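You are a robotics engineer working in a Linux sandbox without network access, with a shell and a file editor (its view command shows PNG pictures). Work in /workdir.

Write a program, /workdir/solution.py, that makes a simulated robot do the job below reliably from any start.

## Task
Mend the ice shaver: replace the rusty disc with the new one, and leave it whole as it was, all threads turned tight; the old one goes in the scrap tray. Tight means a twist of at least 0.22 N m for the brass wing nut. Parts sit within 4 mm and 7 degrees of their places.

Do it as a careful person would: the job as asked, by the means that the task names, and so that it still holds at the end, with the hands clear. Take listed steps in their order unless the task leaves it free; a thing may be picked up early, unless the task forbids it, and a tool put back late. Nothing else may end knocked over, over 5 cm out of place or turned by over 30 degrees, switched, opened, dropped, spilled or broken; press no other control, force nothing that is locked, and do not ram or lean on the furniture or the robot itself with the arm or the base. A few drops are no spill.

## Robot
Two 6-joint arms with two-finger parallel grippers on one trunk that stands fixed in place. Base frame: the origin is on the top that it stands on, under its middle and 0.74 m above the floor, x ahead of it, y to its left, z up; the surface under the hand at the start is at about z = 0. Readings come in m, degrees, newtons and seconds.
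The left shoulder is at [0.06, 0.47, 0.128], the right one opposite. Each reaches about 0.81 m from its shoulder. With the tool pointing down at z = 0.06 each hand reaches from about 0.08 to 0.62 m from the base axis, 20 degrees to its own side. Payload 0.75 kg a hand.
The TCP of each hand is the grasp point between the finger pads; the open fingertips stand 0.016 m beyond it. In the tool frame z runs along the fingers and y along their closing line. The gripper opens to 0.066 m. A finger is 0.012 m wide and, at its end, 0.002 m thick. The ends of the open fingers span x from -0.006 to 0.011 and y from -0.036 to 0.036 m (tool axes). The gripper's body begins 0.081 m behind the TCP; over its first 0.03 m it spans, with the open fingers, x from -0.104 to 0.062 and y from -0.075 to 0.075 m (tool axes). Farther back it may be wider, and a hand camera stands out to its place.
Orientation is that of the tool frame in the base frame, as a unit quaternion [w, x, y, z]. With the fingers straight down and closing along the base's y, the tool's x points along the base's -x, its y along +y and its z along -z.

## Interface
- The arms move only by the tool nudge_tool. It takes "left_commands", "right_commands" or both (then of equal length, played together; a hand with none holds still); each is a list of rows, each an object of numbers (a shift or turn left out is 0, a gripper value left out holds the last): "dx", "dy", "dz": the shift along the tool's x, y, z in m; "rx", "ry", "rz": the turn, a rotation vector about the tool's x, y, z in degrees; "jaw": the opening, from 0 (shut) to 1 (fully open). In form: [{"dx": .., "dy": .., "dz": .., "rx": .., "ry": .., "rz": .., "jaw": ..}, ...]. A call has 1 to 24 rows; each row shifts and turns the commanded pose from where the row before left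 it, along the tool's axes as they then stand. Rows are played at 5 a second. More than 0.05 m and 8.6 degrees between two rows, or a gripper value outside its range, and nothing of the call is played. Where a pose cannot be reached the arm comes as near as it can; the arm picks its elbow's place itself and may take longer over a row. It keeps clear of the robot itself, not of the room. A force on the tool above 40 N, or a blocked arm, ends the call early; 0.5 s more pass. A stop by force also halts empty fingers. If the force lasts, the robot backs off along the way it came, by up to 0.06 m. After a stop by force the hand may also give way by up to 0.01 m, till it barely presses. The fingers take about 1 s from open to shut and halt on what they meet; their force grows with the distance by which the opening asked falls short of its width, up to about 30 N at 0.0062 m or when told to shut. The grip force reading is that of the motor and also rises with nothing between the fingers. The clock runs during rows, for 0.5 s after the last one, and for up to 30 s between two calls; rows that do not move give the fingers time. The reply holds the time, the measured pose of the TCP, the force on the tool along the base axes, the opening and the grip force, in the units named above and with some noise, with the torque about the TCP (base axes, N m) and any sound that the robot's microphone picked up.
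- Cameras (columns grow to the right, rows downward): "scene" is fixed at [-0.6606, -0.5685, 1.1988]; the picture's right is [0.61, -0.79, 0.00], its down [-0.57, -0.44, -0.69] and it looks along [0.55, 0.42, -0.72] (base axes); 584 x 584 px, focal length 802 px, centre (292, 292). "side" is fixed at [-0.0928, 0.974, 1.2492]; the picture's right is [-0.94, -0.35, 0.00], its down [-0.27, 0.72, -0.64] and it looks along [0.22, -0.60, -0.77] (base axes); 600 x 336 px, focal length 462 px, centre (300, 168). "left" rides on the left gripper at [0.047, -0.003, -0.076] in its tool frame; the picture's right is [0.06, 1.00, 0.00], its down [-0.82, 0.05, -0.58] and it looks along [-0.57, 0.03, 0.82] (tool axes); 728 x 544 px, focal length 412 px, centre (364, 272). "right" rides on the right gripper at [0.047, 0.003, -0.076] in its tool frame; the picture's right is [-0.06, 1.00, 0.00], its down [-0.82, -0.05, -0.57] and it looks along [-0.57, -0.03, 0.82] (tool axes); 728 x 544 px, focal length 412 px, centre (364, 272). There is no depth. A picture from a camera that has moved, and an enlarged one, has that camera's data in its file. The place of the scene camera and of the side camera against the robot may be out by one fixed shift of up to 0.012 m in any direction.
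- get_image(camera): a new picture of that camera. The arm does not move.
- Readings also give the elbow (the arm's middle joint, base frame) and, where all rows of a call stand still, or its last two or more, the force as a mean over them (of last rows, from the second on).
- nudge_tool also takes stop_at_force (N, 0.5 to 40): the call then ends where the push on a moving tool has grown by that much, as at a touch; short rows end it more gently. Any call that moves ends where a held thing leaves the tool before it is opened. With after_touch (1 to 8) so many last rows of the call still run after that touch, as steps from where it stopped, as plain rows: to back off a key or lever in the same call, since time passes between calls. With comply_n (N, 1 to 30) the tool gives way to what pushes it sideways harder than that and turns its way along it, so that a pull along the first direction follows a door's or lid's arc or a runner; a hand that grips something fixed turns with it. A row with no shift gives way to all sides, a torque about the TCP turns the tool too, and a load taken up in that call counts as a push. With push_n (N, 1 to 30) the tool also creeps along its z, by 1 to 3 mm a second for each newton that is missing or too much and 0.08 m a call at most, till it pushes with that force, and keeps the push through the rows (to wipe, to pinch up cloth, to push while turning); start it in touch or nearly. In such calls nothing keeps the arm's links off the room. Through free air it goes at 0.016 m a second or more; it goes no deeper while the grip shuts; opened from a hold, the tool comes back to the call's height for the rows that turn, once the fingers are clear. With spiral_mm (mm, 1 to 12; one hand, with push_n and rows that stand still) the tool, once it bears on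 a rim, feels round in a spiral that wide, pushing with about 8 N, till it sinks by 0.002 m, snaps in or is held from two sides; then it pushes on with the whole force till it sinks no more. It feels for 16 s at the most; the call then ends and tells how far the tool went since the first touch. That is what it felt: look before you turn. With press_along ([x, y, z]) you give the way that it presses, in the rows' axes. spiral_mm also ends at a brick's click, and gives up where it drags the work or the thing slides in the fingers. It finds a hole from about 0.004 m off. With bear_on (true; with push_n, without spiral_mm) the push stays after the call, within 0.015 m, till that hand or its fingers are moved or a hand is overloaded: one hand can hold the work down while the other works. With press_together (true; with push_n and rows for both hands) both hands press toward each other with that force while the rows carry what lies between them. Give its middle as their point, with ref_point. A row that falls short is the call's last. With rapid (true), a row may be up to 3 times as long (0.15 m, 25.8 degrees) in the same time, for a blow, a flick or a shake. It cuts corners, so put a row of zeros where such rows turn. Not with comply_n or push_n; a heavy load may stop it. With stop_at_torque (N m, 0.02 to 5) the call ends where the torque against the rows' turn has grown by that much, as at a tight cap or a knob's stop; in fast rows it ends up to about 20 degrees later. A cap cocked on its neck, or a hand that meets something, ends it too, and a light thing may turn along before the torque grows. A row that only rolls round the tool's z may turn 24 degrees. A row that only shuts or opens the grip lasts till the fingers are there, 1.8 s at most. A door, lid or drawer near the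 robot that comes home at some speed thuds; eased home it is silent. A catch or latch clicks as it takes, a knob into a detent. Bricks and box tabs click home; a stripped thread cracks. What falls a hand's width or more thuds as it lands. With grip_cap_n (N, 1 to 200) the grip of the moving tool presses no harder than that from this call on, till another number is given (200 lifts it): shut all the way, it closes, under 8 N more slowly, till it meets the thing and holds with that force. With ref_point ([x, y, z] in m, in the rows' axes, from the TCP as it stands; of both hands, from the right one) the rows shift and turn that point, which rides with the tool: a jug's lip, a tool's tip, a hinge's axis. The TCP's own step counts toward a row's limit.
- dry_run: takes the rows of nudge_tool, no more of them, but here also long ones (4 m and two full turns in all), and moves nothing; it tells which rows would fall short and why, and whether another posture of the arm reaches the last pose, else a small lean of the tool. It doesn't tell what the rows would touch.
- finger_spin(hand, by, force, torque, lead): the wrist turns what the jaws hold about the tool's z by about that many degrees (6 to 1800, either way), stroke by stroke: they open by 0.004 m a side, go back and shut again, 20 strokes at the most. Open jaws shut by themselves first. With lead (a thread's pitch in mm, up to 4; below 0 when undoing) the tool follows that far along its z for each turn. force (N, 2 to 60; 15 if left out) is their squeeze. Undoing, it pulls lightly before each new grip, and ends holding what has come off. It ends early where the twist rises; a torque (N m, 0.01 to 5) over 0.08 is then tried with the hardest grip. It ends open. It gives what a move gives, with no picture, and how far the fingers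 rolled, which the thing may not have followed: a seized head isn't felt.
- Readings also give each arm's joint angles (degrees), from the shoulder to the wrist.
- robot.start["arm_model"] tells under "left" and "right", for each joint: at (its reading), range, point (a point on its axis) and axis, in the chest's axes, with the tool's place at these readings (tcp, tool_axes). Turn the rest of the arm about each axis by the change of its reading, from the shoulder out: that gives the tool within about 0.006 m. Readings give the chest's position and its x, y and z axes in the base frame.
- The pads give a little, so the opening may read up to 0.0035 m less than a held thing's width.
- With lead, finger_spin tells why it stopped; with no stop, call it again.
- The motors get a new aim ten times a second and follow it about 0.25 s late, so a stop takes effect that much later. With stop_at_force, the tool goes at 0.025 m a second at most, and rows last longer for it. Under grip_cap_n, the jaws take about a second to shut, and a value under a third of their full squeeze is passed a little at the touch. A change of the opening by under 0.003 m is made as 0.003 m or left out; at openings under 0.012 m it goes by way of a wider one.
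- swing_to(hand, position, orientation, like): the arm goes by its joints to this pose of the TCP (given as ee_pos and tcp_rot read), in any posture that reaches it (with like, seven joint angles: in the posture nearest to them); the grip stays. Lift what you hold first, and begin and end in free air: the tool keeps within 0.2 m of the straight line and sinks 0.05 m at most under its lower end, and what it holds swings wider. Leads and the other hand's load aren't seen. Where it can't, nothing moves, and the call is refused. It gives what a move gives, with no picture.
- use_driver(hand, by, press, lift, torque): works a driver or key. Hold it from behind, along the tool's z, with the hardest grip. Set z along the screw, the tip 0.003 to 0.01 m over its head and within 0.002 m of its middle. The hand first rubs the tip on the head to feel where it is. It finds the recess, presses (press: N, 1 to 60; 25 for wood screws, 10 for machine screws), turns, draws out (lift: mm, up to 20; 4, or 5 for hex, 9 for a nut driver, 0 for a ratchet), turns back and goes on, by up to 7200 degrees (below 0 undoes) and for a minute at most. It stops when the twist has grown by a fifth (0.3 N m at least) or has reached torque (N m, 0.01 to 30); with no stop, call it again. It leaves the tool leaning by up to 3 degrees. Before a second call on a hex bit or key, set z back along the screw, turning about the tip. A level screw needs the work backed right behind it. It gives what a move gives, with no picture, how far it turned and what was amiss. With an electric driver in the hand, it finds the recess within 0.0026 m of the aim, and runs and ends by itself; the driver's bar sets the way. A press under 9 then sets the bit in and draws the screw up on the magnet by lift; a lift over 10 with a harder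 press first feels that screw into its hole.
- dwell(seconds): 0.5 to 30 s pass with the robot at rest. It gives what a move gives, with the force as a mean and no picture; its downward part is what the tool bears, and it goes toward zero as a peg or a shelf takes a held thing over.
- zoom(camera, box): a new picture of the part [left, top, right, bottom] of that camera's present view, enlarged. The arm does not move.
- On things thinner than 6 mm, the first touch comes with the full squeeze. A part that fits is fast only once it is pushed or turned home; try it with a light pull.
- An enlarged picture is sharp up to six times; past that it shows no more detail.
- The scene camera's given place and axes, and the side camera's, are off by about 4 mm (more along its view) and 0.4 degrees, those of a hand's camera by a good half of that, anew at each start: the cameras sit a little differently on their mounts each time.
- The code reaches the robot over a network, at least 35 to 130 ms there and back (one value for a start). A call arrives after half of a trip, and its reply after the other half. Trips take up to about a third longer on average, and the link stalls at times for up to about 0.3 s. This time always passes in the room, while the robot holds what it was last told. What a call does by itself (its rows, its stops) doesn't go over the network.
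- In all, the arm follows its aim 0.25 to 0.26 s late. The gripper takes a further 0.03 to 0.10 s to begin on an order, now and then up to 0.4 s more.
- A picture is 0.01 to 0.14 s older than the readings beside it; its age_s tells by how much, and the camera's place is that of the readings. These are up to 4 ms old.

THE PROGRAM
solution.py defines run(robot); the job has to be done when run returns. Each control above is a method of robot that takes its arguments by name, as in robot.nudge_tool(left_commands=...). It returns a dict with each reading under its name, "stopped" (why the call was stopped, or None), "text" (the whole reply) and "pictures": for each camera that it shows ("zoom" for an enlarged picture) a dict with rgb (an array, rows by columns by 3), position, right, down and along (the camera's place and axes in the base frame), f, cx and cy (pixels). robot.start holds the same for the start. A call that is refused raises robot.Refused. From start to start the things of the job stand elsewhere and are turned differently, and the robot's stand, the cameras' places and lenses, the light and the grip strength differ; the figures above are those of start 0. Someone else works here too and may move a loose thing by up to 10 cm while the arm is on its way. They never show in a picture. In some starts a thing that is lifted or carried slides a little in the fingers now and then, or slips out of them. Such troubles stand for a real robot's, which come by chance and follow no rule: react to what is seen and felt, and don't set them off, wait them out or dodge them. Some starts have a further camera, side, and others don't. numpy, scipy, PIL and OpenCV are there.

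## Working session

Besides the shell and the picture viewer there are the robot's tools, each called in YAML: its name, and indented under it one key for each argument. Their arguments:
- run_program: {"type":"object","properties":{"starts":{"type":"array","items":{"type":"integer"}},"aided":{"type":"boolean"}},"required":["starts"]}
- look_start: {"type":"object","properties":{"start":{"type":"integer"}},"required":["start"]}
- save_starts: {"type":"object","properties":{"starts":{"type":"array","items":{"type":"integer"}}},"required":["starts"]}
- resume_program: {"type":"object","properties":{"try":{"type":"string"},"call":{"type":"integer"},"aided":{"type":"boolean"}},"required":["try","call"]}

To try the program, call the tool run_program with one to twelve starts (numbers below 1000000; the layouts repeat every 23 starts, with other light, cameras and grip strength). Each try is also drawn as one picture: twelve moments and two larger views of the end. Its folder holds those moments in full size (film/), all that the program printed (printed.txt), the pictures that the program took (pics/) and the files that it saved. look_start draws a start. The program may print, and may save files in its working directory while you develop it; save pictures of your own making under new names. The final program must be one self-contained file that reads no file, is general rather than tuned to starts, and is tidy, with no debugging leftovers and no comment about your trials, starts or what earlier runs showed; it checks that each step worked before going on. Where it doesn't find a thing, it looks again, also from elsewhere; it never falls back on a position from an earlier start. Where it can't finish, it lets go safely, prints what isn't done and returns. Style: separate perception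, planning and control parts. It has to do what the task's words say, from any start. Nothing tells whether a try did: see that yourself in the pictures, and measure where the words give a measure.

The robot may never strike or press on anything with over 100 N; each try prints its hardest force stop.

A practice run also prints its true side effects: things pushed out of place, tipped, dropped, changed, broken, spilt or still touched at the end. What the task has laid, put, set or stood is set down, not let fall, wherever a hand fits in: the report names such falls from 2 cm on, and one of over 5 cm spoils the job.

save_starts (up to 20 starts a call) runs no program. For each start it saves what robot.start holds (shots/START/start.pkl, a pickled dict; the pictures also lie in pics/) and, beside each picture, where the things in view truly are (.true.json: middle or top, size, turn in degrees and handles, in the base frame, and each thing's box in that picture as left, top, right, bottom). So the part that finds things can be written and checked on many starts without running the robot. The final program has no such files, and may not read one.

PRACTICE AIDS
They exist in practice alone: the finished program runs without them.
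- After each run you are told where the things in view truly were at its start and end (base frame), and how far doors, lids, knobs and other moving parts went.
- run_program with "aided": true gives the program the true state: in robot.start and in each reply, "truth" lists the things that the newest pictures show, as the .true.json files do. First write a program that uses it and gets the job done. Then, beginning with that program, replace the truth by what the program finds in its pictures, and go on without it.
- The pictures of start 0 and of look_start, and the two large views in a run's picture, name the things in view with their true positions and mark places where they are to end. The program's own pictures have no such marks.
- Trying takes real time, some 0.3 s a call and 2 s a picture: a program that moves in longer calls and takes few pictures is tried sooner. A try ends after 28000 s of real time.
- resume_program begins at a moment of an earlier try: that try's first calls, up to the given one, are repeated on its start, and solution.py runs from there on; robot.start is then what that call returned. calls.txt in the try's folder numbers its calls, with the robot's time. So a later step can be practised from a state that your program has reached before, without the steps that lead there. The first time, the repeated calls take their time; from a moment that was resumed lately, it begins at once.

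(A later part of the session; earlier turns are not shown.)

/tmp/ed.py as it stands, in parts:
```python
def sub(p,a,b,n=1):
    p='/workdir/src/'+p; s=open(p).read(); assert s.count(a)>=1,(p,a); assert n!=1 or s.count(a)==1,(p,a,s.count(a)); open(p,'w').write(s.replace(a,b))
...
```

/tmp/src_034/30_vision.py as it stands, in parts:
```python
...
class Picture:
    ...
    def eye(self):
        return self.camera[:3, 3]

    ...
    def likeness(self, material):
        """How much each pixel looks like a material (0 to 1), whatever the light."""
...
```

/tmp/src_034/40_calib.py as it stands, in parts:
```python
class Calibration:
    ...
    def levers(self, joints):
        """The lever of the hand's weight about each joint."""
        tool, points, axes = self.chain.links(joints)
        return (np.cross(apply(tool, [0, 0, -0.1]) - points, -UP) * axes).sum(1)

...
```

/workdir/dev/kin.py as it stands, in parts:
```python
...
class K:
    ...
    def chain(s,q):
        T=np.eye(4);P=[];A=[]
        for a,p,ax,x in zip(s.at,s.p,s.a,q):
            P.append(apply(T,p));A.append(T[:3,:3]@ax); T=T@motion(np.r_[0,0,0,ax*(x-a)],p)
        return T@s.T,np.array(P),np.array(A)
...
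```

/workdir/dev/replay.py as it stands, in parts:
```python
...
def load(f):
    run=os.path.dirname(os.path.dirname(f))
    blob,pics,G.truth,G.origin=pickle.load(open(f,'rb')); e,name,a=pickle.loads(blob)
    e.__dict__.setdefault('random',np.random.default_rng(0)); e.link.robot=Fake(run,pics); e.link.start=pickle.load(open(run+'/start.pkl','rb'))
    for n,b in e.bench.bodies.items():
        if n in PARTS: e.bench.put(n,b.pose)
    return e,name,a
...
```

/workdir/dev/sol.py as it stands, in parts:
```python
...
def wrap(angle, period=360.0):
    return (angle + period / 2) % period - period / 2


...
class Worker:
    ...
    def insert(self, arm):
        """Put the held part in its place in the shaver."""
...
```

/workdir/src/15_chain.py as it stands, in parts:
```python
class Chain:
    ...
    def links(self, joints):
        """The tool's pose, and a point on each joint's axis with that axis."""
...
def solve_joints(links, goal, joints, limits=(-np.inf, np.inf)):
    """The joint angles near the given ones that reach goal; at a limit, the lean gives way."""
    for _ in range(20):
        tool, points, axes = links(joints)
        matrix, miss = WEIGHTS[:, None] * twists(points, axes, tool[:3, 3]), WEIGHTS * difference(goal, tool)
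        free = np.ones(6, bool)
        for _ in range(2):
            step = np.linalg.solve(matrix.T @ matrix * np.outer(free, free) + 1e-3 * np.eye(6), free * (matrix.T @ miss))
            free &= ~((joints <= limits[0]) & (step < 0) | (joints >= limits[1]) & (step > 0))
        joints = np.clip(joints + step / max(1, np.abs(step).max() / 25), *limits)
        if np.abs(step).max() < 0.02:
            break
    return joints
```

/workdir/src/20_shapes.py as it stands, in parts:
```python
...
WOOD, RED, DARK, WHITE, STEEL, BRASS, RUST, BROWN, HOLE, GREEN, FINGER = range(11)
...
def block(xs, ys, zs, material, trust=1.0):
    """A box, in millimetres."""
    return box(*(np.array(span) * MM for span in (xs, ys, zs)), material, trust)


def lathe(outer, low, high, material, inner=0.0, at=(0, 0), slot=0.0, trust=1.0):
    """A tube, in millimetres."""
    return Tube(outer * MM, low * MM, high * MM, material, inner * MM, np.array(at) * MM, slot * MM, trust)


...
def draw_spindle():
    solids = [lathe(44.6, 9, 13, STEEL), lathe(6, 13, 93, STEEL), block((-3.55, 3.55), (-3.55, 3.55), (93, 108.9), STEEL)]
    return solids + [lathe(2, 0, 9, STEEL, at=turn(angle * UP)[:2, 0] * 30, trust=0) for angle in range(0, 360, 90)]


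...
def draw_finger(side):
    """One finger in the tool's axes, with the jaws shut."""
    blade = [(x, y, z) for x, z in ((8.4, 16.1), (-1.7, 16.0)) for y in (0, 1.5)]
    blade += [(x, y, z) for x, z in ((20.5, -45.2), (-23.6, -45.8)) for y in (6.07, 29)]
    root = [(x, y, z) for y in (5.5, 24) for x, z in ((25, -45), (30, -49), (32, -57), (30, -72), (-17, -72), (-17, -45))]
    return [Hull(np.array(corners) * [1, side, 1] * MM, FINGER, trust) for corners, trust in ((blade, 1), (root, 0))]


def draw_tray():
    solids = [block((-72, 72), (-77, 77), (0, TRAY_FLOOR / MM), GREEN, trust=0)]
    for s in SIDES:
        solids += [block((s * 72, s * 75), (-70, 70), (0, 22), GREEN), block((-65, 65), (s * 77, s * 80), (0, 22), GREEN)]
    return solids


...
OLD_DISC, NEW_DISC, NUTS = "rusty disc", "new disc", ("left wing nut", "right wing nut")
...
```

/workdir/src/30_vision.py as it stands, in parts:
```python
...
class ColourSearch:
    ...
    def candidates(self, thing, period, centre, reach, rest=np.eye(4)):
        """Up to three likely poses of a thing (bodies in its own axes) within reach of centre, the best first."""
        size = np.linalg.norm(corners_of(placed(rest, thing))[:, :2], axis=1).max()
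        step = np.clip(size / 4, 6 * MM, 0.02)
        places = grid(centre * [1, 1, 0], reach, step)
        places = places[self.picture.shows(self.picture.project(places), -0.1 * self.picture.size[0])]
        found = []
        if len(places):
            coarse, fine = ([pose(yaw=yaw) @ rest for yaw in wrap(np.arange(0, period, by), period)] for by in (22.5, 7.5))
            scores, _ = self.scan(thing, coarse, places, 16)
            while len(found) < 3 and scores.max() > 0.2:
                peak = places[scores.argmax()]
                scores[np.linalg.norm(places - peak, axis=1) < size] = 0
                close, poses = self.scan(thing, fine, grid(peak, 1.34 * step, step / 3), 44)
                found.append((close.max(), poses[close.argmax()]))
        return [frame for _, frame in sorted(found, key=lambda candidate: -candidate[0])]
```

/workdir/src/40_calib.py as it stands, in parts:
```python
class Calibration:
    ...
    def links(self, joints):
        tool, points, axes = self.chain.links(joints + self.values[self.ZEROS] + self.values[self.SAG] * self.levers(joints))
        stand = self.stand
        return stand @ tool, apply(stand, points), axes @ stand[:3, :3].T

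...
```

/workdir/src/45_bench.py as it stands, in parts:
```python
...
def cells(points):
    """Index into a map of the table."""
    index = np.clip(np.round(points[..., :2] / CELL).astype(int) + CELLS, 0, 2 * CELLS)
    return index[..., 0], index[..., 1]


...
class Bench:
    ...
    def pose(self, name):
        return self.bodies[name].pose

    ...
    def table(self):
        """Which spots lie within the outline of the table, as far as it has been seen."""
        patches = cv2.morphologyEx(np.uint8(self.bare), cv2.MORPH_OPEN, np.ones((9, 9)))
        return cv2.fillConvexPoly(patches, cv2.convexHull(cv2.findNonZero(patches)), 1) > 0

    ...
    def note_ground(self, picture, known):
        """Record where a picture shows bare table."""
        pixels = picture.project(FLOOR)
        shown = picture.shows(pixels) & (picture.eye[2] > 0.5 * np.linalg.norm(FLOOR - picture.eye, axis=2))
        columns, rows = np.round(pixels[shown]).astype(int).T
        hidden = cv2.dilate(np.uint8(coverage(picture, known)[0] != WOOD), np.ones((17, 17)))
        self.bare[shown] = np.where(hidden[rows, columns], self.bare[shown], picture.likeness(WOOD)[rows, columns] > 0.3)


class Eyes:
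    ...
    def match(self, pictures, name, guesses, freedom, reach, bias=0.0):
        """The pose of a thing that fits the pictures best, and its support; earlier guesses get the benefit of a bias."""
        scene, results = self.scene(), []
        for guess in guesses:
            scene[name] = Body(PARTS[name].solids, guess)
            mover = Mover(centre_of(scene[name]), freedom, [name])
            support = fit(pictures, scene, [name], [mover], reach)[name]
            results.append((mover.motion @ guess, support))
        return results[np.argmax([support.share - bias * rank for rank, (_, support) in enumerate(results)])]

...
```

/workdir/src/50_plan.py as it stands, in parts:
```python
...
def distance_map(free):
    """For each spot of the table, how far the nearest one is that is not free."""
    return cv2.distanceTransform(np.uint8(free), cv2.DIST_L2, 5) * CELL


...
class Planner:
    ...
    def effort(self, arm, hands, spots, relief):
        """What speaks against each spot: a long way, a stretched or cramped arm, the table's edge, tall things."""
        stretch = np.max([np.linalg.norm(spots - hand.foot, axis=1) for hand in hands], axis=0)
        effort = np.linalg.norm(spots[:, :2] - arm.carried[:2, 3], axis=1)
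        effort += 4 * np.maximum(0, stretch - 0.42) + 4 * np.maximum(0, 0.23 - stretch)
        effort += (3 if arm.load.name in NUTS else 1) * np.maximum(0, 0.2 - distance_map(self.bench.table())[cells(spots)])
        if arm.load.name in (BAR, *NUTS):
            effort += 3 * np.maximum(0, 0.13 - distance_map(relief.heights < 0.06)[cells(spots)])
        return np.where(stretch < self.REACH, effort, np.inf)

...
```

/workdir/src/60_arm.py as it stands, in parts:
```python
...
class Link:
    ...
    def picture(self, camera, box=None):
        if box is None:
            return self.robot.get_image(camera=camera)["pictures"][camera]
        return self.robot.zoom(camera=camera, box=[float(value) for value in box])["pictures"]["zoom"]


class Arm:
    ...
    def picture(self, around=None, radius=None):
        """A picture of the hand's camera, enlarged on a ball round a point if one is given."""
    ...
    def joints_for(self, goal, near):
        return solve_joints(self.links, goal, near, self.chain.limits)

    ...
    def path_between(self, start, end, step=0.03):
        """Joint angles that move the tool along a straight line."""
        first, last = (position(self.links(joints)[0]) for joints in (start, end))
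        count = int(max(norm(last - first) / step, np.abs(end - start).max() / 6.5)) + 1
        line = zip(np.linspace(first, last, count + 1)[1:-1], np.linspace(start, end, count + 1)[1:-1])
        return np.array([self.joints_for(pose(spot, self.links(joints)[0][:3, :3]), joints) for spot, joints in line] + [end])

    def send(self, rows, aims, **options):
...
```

```bash
cd /workdir && cp -r src /tmp/src_pre036 && python3 - <<'E'
import sys; sys.path.insert(0,'/tmp')
from ed import *
sub('15_chain.py','''            step = np.linalg.solve(matrix.T @ matrix * np.outer(free, free) + 1e-3 * np.eye(6), free * (matrix.T @ miss))
''','''            usable = matrix * free
            step = np.linalg.solve(usable.T @ usable + 1e-3 * np.eye(6), usable.T @ miss)
''')
sub('20_shapes.py','''    solids = [lathe(44.6, 9, 13, STEEL), lathe(6, 13, 93, STEEL), block((-3.55, 3.55), (-3.55, 3.55), (93, 108.9), STEEL)]
''','''    solids = [lathe(44.6, 9, 13, STEEL), lathe(6, 13, 93, STEEL),
              block((-3.55, 3.55), (-3.55, 3.55), (93, 108.9), STEEL)]
''')
sub('20_shapes.py','''    root = [(x, y, z) for y in (5.5, 24) for x, z in ((25, -45), (30, -49), (32, -57), (30, -72), (-17, -72), (-17, -45))]
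''','''    profile = (25, -45), (30, -49), (32, -57), (30, -72), (-17, -72), (-17, -45)
    root = [(x, y, z) for y in (5.5, 24) for x, z in profile]
''')
sub('20_shapes.py','''        solids += [block((s * 72, s * 75), (-70, 70), (0, 22), GREEN), block((-65, 65), (s * 77, s * 80), (0, 22), GREEN)]
''','''        solids += [block((s * 72, s * 75), (-70, 70), (0, 22), GREEN),
                   block((-65, 65), (s * 77, s * 80), (0, 22), GREEN)]
''')
sub('30_vision.py','''            coarse, fine = ([pose(yaw=yaw) @ rest for yaw in wrap(np.arange(0, period, by), period)] for by in (22.5, 7.5))
''','''            coarse, fine = ([pose(yaw=yaw) @ rest for yaw in wrap(np.arange(0, period, by), period)]
                            for by in (22.5, 7.5))
''')
sub('40_calib.py','''        tool, points, axes = self.chain.links(joints + self.values[self.ZEROS] + self.values[self.SAG] * self.levers(joints))
''','''        errors = self.values[self.ZEROS] + self.values[self.SAG] * self.levers(joints)
        tool, points, axes = self.chain.links(joints + errors)
''')
sub('45_bench.py','''        self.bare[shown] = np.where(hidden[rows, columns], self.bare[shown], picture.likeness(WOOD)[rows, columns] > 0.3)
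''','''        wooden = picture.likeness(WOOD)[rows, columns] > 0.3
        self.bare[shown] = np.where(hidden[rows, columns], self.bare[shown], wooden)
''')
sub('45_bench.py','''"""The pose of a thing that fits the pictures best, and its support; earlier guesses get the benefit of a bias."""''','''"""The pose of a thing that fits the pictures best, and its support; a bias favours the earlier guesses."""''')
sub('50_plan.py','''        effort += (3 if arm.load.name in NUTS else 1) * np.maximum(0, 0.2 - distance_map(self.bench.table())[cells(spots)])
''','''        to_edge = distance_map(self.bench.table())[cells(spots)]
        effort += (3 if arm.load.name in NUTS else 1) * np.maximum(0, 0.2 - to_edge)
''')
sub('60_arm.py','''        return np.array([self.joints_for(pose(spot, self.links(joints)[0][:3, :3]), joints) for spot, joints in line] + [end])
''','''        between = [self.joints_for(pose(spot, self.links(joints)[0][:3, :3]), joints) for spot, joints in line]
        return np.array([*between, end])
''')
E
python3 build.py dev && python3 dev/lint.py; cat dev/lint.py
```

```text
2425 lines
long lines: []
import ast,symtable,builtins,re,collections
src=open('/workdir/dev/sol.py').read(); tree=ast.parse(src); top=symtable.symtable(src,'s','exec')
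defined={s.get_name() for s in top.get_symbols() if s.is_assigned() or s.is_imported() or s.is_namespace()}|set(dir(builtins))
def walk(t):
    for s in t.get_symbols():
        if s.is_global() and s.get_name() not in defined: print('undefined',s.get_name(),'in',t.get_name())
    for c in t.get_children(): walk(c)
walk(top)
words=collections.Counter(re.findall(r'[A-Za-z_]\w*',src))
attrs={n.attr for n in ast.walk(tree) if isinstance(n,ast.Attribute)}
for n in ast.walk(tree):
    if isinstance(n,(ast.FunctionDef,ast.ClassDef)) and words[n.name]<2: print('unused',n.name)
for n in defined-set(dir(builtins)):
    if words[n]<2: print('unused',n)
meths={n.name for n in ast.walk(tree) if isinstance(n,ast.FunctionDef)}|{n.attr for n in ast.walk(tree) if isinstance(n,ast.Attribute) and isinstance(n.ctx,ast.Store)}|{n.id for n in ast.walk(tree) if isinstance(n,ast.Name) and isinstance(n.ctx,ast.Store)}
for n in ast.walk(tree):
    if isinstance(n,ast.Attribute) and n.attr not in meths and ast.unparse(n.value).split('.')[-1] in('self','arm','worker','eyes','bench','planner','driver','left','right','calibration','link'): print('no attr',ast.unparse(n))
print('long lines:',[i+1 for i,l in enumerate(src.split('\n')) if len(l)>120])
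```

run_program:
  starts: [222,223,224,225,226,227,228,229,230,231,232,233]
  aided: true

```text
start 222: the program ran to its end; ended at 1427 s after 1124 calls; force stops 0; side effects: none; picture: runs/036_start222/film.png
truly, at the start (base frame, m): new disc middle [0.234, 0.371, 0.009], turned -124.0 degrees; ice drum middle [0.13, 0.1, 0.112], turned -90.0 degrees; press spindle middle [0.13, 0.1, 0.146], turned -90.0 degrees; cross bar middle [0.13, 0.1, 0.163], turned -90.0 degrees; hand wheel middle [0.13, 0.099, 0.206], turned -90.0 degrees; brass wing nut middle [0.13, 0.178, 0.174], turned -90.0 degrees; brass wing nut middle [0.13, 0.022, 0.173], turned -90.0 degrees; rusty disc middle [0.13, 0.1, 0.091], turned -90.0 degrees; shave tray top [0.21, -0.27, 0.004], turned -90.0 degrees; shaver leaflet middle [0.481, 0.473, 0.133], turned -90.0 degrees; scrap tray middle [0.21, -0.27, 0.011], turned -90.0 degrees
truly, at the end (base frame, m): new disc middle [0.13, 0.099, 0.091], turned -90.0 degrees; ice drum middle [0.131, 0.101, 0.112], turned -90.0 degrees; press spindle middle [0.131, 0.101, 0.146], turned -90.0 degrees; cross bar middle [0.13, 0.1, 0.163], turned -90.0 degrees; hand wheel middle [0.131, 0.099, 0.206], turned -90.0 degrees; brass wing nut middle [0.13, 0.178, 0.174], turned 136.0 degrees; brass wing nut middle [0.13, 0.022, 0.174], turned -42.0 degrees; rusty disc middle [0.21, -0.27, 0.013], turned 90.0 degrees; shave tray top [0.21, -0.27, 0.004], turned -90.0 degrees; scrap tray middle [0.21, -0.27, 0.011], turned -90.0 degrees
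1124: DONE (call 1124, 1347 s real, cpu 102)

start 223: the program ran to its end; ended at 1437 s after 1130 calls; force stops 0; side effects: none; picture: runs/036_start223/film.png
truly, at the start (base frame, m): new disc middle [0.222, 0.348, 0.009], turned 39.0 degrees; ice drum middle [0.13, 0.1, 0.112], turned -90.0 degrees; press spindle middle [0.13, 0.1, 0.146], turned -90.0 degrees; cross bar middle [0.13, 0.1, 0.163], turned -90.0 degrees; hand wheel middle [0.13, 0.099, 0.206], turned -90.0 degrees; brass wing nut middle [0.13, 0.178, 0.174], turned -90.0 degrees; brass wing nut middle [0.13, 0.022, 0.173], turned -90.0 degrees; shave tray top [0.21, -0.27, 0.004], turned -90.0 degrees; shaver leaflet middle [0.472, 0.456, 0.133], turned -83.0 degrees; scrap tray middle [0.21, -0.27, 0.011], turned -90.0 degrees
truly, at the end (base frame, m): new disc middle [0.13, 0.099, 0.091], turned 90.0 degrees; ice drum middle [0.131, 0.099, 0.112], turned -90.0 degrees; press spindle middle [0.13, 0.099, 0.146], turned -90.0 degrees; cross bar middle [0.13, 0.1, 0.163], turned -90.0 degrees; hand wheel middle [0.13, 0.098, 0.206], turned -90.0 degrees; brass wing nut middle [0.13, 0.178, 0.174], turned 153.0 degrees; brass wing nut middle [0.13, 0.022, 0.174], turned -50.0 degrees; rusty disc middle [0.212, -0.268, 0.013], turned 90.0 degrees; shave tray top [0.21, -0.27, 0.004], turned -90.0 degrees; scrap tray middle [0.21, -0.27, 0.011], turned -90.0 degrees; shaver leaflet middle [0.472, 0.456, 0.133], turned -83.0 degrees
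1130: DONE (call 1130, 1323 s real, cpu 93)

start 224: the program ran to its end; ended at 1480 s after 1193 calls; force stops 0; side effects: none; picture: runs/036_start224/film.png
truly, at the start (base frame, m): new disc middle [0.036, 0.294, 0.009], turned 168.0 degrees; ice drum middle [0.13, 0.1, 0.112], turned -90.0 degrees; press spindle middle [0.13, 0.1, 0.146], turned -90.0 degrees; cross bar middle [0.13, 0.1, 0.163], turned -90.0 degrees; hand wheel middle [0.13, 0.099, 0.206], turned -90.0 degrees; brass wing nut middle [0.13, 0.178, 0.174], turned -90.0 degrees; brass wing nut middle [0.13, 0.022, 0.173], turned -90.0 degrees; shave tray top [0.21, -0.27, 0.004], turned -90.0 degrees; shaver leaflet middle [0.48, 0.389, 0.133], turned -78.0 degrees; scrap tray middle [0.21, -0.27, 0.011], turned -90.0 degrees
truly, at the end (base frame, m): new disc middle [0.13, 0.099, 0.091], turned 90.0 degrees; ice drum middle [0.13, 0.1, 0.112], turned -90.0 degrees; press spindle middle [0.131, 0.1, 0.146], turned -90.0 degrees; cross bar middle [0.131, 0.1, 0.163], turned -90.0 degrees; hand wheel middle [0.13, 0.099, 0.206], turned -90.0 degrees; brass wing nut middle [0.13, 0.178, 0.174], turned -36.0 degrees; brass wing nut middle [0.13, 0.022, 0.174], turned -45.0 degrees; rusty disc middle [0.212, -0.269, 0.013], turned 90.0 degrees; shave tray top [0.21, -0.27, 0.004], turned -90.0 degrees; scrap tray middle [0.21, -0.27, 0.011], turned -90.0 degrees; shaver leaflet middle [0.48, 0.389, 0.133], turned -78.0 degrees
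1193: DONE (call 1193, 1367 s real, cpu 93)

start 225: the program ran to its end; ended at 1416 s after 1157 calls; force stops 0; side effects: none; picture: runs/036_start225/film.png
truly, at the start (base frame, m): new disc middle [0.173, 0.277, 0.009], turned -80.0 degrees; ice drum middle [0.13, 0.1, 0.112], turned -90.0 degrees; press spindle middle [0.13, 0.1, 0.146], turned -90.0 degrees; cross bar middle [0.13, 0.1, 0.163], turned -90.0 degrees; hand wheel middle [0.13, 0.099, 0.206], turned -90.0 degrees; brass wing nut middle [0.13, 0.178, 0.174], turned -90.0 degrees; brass wing nut middle [0.13, 0.022, 0.173], turned -90.0 degrees; rusty disc middle [0.13, 0.1, 0.091], turned -90.0 degrees; shave tray top [0.21, -0.27, 0.004], turned -90.0 degrees; shaver leaflet middle [0.434, 0.413, 0.133], turned -97.0 degrees; scrap tray middle [0.21, -0.27, 0.011], turned -90.0 degrees
truly, at the end (base frame, m): new disc middle [0.13, 0.099, 0.091], turned -90.0 degrees; ice drum middle [0.131, 0.099, 0.112], turned -90.0 degrees; press spindle middle [0.13, 0.099, 0.146], turned -90.0 degrees; cross bar middle [0.131, 0.099, 0.163], turned -90.0 degrees; hand wheel middle [0.131, 0.099, 0.206], turned -90.0 degrees; brass wing nut middle [0.13, 0.178, 0.174], turned 135.0 degrees; brass wing nut middle [0.13, 0.022, 0.174], turned -43.0 degrees; rusty disc middle [0.211, -0.268, 0.013], turned 90.0 degrees; shave tray top [0.21, -0.27, 0.004], turned -90.0 degrees; scrap tray middle [0.21, -0.27, 0.011], turned -90.0 degrees; shaver leaflet middle [0.434, 0.413, 0.133], turned -97.0 degrees
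1157: DONE (call 1157, 1310 s real, cpu 91)

start 226: the program ran to its end; ended at 1463 s after 1148 calls; force stops 0; side effects: none; picture: runs/036_start226/film.png
truly, at the start (base frame, m): new disc middle [0.232, 0.308, 0.009], turned -59.0 degrees; ice drum middle [0.13, 0.1, 0.112], turned -90.0 degrees; press spindle middle [0.13, 0.1, 0.146], turned -90.0 degrees; cross bar middle [0.13, 0.1, 0.163], turned -90.0 degrees; hand wheel middle [0.13, 0.099, 0.206], turned -90.0 degrees; brass wing nut middle [0.13, 0.178, 0.174], turned -90.0 degrees; brass wing nut middle [0.13, 0.022, 0.173], turned -90.0 degrees; rusty disc middle [0.13, 0.1, 0.091], turned -90.0 degrees; shave tray top [0.21, -0.27, 0.004], turned -90.0 degrees; shaver leaflet middle [0.516, 0.439, 0.133], turned -92.0 degrees; scrap tray middle [0.21, -0.27, 0.011], turned -90.0 degrees
truly, at the end (base frame, m): new disc middle [0.13, 0.099, 0.091], turned -90.0 degrees; ice drum middle [0.13, 0.1, 0.112], turned -90.0 degrees; press spindle middle [0.129, 0.1, 0.146], turned -90.0 degrees; cross bar middle [0.13, 0.101, 0.163], turned -90.0 degrees; hand wheel middle [0.13, 0.101, 0.206], turned -90.0 degrees; brass wing nut middle [0.13, 0.178, 0.174], turned 123.0 degrees; brass wing nut middle [0.13, 0.022, 0.174], turned -70.0 degrees; rusty disc middle [0.211, -0.269, 0.013], turned 90.0 degrees; shave tray top [0.21, -0.27, 0.004], turned -90.0 degrees; scrap tray middle [0.21, -0.27, 0.011], turned -90.0 degrees
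1148: DONE (call 1148, 1405 s real, cpu 90)

start 227: the program ran to its end; ended at 1598 s after 1215 calls; force stops 0; side effects: none; picture: runs/036_start227/film.png
truly, at the start (base frame, m): new disc middle [0.173, 0.298, 0.009], turned 179.0 degrees; ice drum middle [0.13, 0.05, 0.112], turned -90.0 degrees; press spindle middle [0.13, 0.05, 0.146], turned -90.0 degrees; cross bar middle [0.13, 0.05, 0.163], turned -90.0 degrees; hand wheel middle [0.13, 0.049, 0.206], turned -90.0 degrees; brass wing nut middle [0.13, 0.128, 0.174], turned -90.0 degrees; brass wing nut middle [0.13, -0.028, 0.173], turned -90.0 degrees; shave tray top [0.21, -0.32, 0.004], turned -90.0 degrees; scrap tray middle [0.21, -0.32, 0.011], turned -90.0 degrees; shaver leaflet middle [0.439, 0.442, 0.133], turned -85.0 degrees
truly, at the end (base frame, m): new disc middle [0.13, 0.049, 0.091], turned -90.0 degrees; ice drum middle [0.13, 0.051, 0.112], turned -89.0 degrees; press spindle middle [0.13, 0.05, 0.146], turned -90.0 degrees; cross bar middle [0.131, 0.049, 0.163], turned -90.0 degrees; hand wheel middle [0.131, 0.049, 0.206], turned -90.0 degrees; brass wing nut middle [0.13, 0.128, 0.174], turned 133.0 degrees; brass wing nut middle [0.13, -0.028, 0.174], turned -43.0 degrees; rusty disc middle [0.211, -0.318, 0.013], turned 90.0 degrees; shave tray top [0.21, -0.32, 0.004], turned -90.0 degrees; scrap tray middle [0.21, -0.32, 0.011], turned -90.0 degrees; shaver leaflet middle [0.439, 0.442, 0.133], turned -85.0 degrees
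1215: DONE (call 1215, 1482 s real, cpu 93)

start 228: the program ran to its end; ended at 1473 s after 1167 calls; force stops 0; side effects: none; picture: runs/036_start228/film.png
truly, at the start (base frame, m): new disc middle [0.0, 0.301, 0.009], turned 101.0 degrees; ice drum middle [0.08, 0.1, 0.112], turned -90.0 degrees; press spindle middle [0.08, 0.1, 0.146], turned -90.0 degrees; cross bar middle [0.08, 0.1, 0.163], turned -90.0 degrees; hand wheel middle [0.08, 0.099, 0.206], turned -90.0 degrees; brass wing nut middle [0.08, 0.178, 0.174], turned -90.0 degrees; brass wing nut middle [0.08, 0.022, 0.173], turned -90.0 degrees; rusty disc middle [0.08, 0.1, 0.091], turned -90.0 degrees; shave tray top [0.16, -0.27, 0.004], turned -90.0 degrees; shaver leaflet middle [0.372, 0.431, 0.133], turned -109.0 degrees; scrap tray middle [0.16, -0.27, 0.011], turned -90.0 degrees
truly, at the end (base frame, m): new disc middle [0.08, 0.099, 0.091], turned 90.0 degrees; ice drum middle [0.08, 0.1, 0.112], turned -91.0 degrees; press spindle middle [0.081, 0.1, 0.146], turned -90.0 degrees; cross bar middle [0.08, 0.099, 0.163], turned -90.0 degrees; hand wheel middle [0.08, 0.1, 0.206], turned -90.0 degrees; brass wing nut middle [0.08, 0.178, 0.174], turned -24.0 degrees; brass wing nut middle [0.08, 0.022, 0.174], turned -20.0 degrees; rusty disc middle [0.161, -0.269, 0.013], turned 90.0 degrees; shave tray top [0.16, -0.27, 0.004], turned -90.0 degrees; scrap tray middle [0.16, -0.27, 0.011], turned -90.0 degrees; shaver leaflet middle [0.372, 0.431, 0.133], turned -109.0 degrees
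1167: DONE (call 1167, 1373 s real, cpu 95)

start 229: the program ran to its end; ended at 1440 s after 1183 calls; force stops 0; side effects: none; picture: runs/036_start229/film.png
truly, at the start (base frame, m): new disc middle [0.096, 0.276, 0.009], turned 141.0 degrees; ice drum middle [0.13, 0.05, 0.112], turned -90.0 degrees; press spindle middle [0.13, 0.05, 0.146], turned -90.0 degrees; cross bar middle [0.13, 0.05, 0.163], turned -90.0 degrees; hand wheel middle [0.13, 0.049, 0.206], turned -90.0 degrees; brass wing nut middle [0.13, 0.128, 0.174], turned -90.0 degrees; brass wing nut middle [0.13, -0.028, 0.173], turned -90.0 degrees; shave tray top [0.21, -0.32, 0.004], turned -90.0 degrees; scrap tray middle [0.21, -0.32, 0.011], turned -90.0 degrees; shaver leaflet middle [0.464, 0.434, 0.133], turned -74.0 degrees
truly, at the end (base frame, m): new disc middle [0.13, 0.049, 0.091], turned 90.0 degrees; ice drum middle [0.13, 0.049, 0.112], turned -90.0 degrees; press spindle middle [0.131, 0.049, 0.146], turned -90.0 degrees; cross bar middle [0.13, 0.049, 0.163], turned -90.0 degrees; hand wheel middle [0.13, 0.049, 0.206], turned -90.0 degrees; brass wing nut middle [0.13, 0.128, 0.174], turned -55.0 degrees; brass wing nut middle [0.13, -0.028, 0.174], turned -45.0 degrees; rusty disc middle [0.211, -0.318, 0.013], turned -90.0 degrees; shave tray top [0.21, -0.32, 0.004], turned -90.0 degrees; scrap tray middle [0.21, -0.32, 0.011], turned -90.0 degrees
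131:     the hand does not come to rest where it should
1183: DONE (call 1183, 1379 s real, cpu 93)

start 230: the program ran to its end; ended at 1108 s after 802 calls; force stops 0; side effects: none; picture: runs/036_start230/film.png
truly, at the start (base frame, m): new disc middle [0.211, 0.272, 0.009], turned 90.0 degrees; ice drum middle [0.13, 0.1, 0.112], turned -90.0 degrees; press spindle middle [0.13, 0.1, 0.146], turned -90.0 degrees; cross bar middle [0.13, 0.1, 0.163], turned -90.0 degrees; hand wheel middle [0.13, 0.099, 0.206], turned -90.0 degrees; brass wing nut middle [0.13, 0.178, 0.174], turned -90.0 degrees; brass wing nut middle [0.13, 0.022, 0.173], turned -90.0 degrees; rusty disc middle [0.13, 0.1, 0.091], turned -90.0 degrees; shave tray top [0.21, -0.27, 0.004], turned -90.0 degrees; shaver leaflet middle [0.462, 0.383, 0.133], turned -106.0 degrees; scrap tray middle [0.21, -0.27, 0.011], turned -90.0 degrees
truly, at the end (base frame, m): new disc middle [0.13, 0.099, 0.091], turned 90.0 degrees; ice drum middle [0.131, 0.1, 0.112], turned -90.0 degrees; press spindle middle [0.217, 0.165, 0.058], turned -92.0 degrees; cross bar middle [0.291, 0.503, 0.013], turned -90.0 degrees; hand wheel middle [0.005, 0.251, 0.021], turned -90.0 degrees; brass wing nut middle [0.256, 0.359, 0.012], turned -110.0 degrees; brass wing nut middle [0.292, 0.12, 0.012], turned -51.0 degrees; rusty disc middle [0.211, -0.269, 0.013], turned 90.0 degrees; shave tray top [0.21, -0.27, 0.004], turned -90.0 degrees; scrap tray middle [0.21, -0.27, 0.011], turned -90.0 degrees; shaver leaflet middle [0.462, 0.383, 0.133], turned -106.0 degrees
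613:     stopped in row 19 (left hand): the held thing left the tool; the commanded pose is now the measured one
635:     the fingers met something at the press spindle
666:     the fingers did not close on the press spindle as they should
686:     the fingers did not close on the press spindle as they should
707:     the fingers did not close on the press spindle as they should
749:     the fingers did not close on the press spindle as they should
777:     the fingers did not close on the press spindle as they should
777: NOT DONE

start 231: the program ran to its end; ended at 1493 s after 1213 calls; force stops 0; side effects: none; picture: runs/036_start231/film.png
truly, at the start (base frame, m): new disc middle [0.118, 0.315, 0.009], turned 71.0 degrees; ice drum middle [0.13, 0.1, 0.112], turned -90.0 degrees; press spindle middle [0.13, 0.1, 0.146], turned -90.0 degrees; cross bar middle [0.13, 0.1, 0.163], turned -90.0 degrees; hand wheel middle [0.13, 0.099, 0.206], turned -90.0 degrees; brass wing nut middle [0.13, 0.178, 0.174], turned -90.0 degrees; brass wing nut middle [0.13, 0.022, 0.173], turned -90.0 degrees; rusty disc middle [0.13, 0.1, 0.091], turned -90.0 degrees; shave tray top [0.21, -0.27, 0.004], turned -90.0 degrees; shaver leaflet middle [0.423, 0.432, 0.133], turned -102.0 degrees; scrap tray middle [0.21, -0.27, 0.011], turned -90.0 degrees
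truly, at the end (base frame, m): new disc middle [0.131, 0.099, 0.091], turned -90.0 degrees; ice drum middle [0.13, 0.1, 0.112], turned -99.0 degrees; press spindle middle [0.13, 0.1, 0.146], turned -90.0 degrees; cross bar middle [0.13, 0.1, 0.163], turned -90.0 degrees; hand wheel middle [0.13, 0.099, 0.206], turned -90.0 degrees; brass wing nut middle [0.13, 0.178, 0.174], turned -44.0 degrees; brass wing nut middle [0.13, 0.022, 0.174], turned -46.0 degrees; rusty disc middle [0.21, -0.27, 0.013], turned 90.0 degrees; shave tray top [0.21, -0.27, 0.004], turned -90.0 degrees; scrap tray middle [0.21, -0.27, 0.011], turned -90.0 degrees; shaver leaflet middle [0.423, 0.432, 0.133], turned -102.0 degrees
413:     stopped in row 11 (left hand): the held thing left the tool; the commanded pose is now the measured one
971:     the fingers did not close on the right wing nut as they should
1213: DONE (call 1213, 1416 s real, cpu 126)

start 232: the program ran to its end; ended at 1434 s after 1211 calls; force stops 0; side effects: none; picture: runs/036_start232/film.png
truly, at the start (base frame, m): new disc middle [0.126, 0.303, 0.009], turned -124.0 degrees; ice drum middle [0.13, 0.1, 0.112], turned -90.0 degrees; press spindle middle [0.13, 0.1, 0.146], turned -90.0 degrees; cross bar middle [0.13, 0.1, 0.163], turned -90.0 degrees; hand wheel middle [0.13, 0.099, 0.206], turned -90.0 degrees; brass wing nut middle [0.13, 0.178, 0.174], turned -90.0 degrees; brass wing nut middle [0.13, 0.022, 0.173], turned -90.0 degrees; shave tray top [0.21, -0.27, 0.004], turned -90.0 degrees; scrap tray middle [0.21, -0.27, 0.011], turned -90.0 degrees; shaver leaflet middle [0.501, 0.454, 0.133], turned -96.0 degrees
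truly, at the end (base frame, m): new disc middle [0.13, 0.099, 0.091], turned -90.0 degrees; ice drum middle [0.131, 0.1, 0.112], turned -90.0 degrees; press spindle middle [0.131, 0.1, 0.146], turned -90.0 degrees; cross bar middle [0.131, 0.099, 0.163], turned -90.0 degrees; hand wheel middle [0.13, 0.099, 0.206], turned -90.0 degrees; brass wing nut middle [0.13, 0.178, 0.174], turned -44.0 degrees; brass wing nut middle [0.13, 0.022, 0.174], turned -36.0 degrees; rusty disc middle [0.21, -0.269, 0.013], turned 90.0 degrees; shave tray top [0.21, -0.27, 0.004], turned -90.0 degrees; scrap tray middle [0.21, -0.27, 0.011], turned -90.0 degrees
1211: DONE (call 1211, 1378 s real, cpu 95)

start 233: the program ran to its end; ended at 1474 s after 1184 calls; force stops 0; side effects: none; picture: runs/036_start233/film.png
truly, at the start (base frame, m): new disc middle [0.18, 0.316, 0.009], turned -58.0 degrees; ice drum middle [0.13, 0.1, 0.112], turned -90.0 degrees; press spindle middle [0.13, 0.1, 0.146], turned -90.0 degrees; cross bar middle [0.13, 0.1, 0.163], turned -90.0 degrees; hand wheel middle [0.13, 0.099, 0.206], turned -90.0 degrees; brass wing nut middle [0.13, 0.178, 0.174], turned -90.0 degrees; brass wing nut middle [0.13, 0.022, 0.173], turned -90.0 degrees; shave tray top [0.21, -0.27, 0.004], turned -90.0 degrees; shaver leaflet middle [0.496, 0.329, 0.133], turned -82.0 degrees; scrap tray middle [0.21, -0.27, 0.011], turned -90.0 degrees
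truly, at the end (base frame, m): new disc middle [0.13, 0.1, 0.091], turned -90.0 degrees; ice drum middle [0.131, 0.1, 0.112], turned -90.0 degrees; press spindle middle [0.13, 0.1, 0.146], turned -90.0 degrees; cross bar middle [0.129, 0.099, 0.163], turned -90.0 degrees; hand wheel middle [0.13, 0.099, 0.206], turned -90.0 degrees; brass wing nut middle [0.13, 0.178, 0.174], turned -43.0 degrees; brass wing nut middle [0.13, 0.022, 0.174], turned -46.0 degrees; rusty disc middle [0.209, -0.27, 0.013], turned 90.0 degrees; shave tray top [0.21, -0.27, 0.004], turned -90.0 degrees; scrap tray middle [0.21, -0.27, 0.011], turned -90.0 degrees; shaver leaflet middle [0.496, 0.329, 0.133], turned -82.0 degrees
1184: DONE (call 1184, 1367 s real, cpu 93)
```

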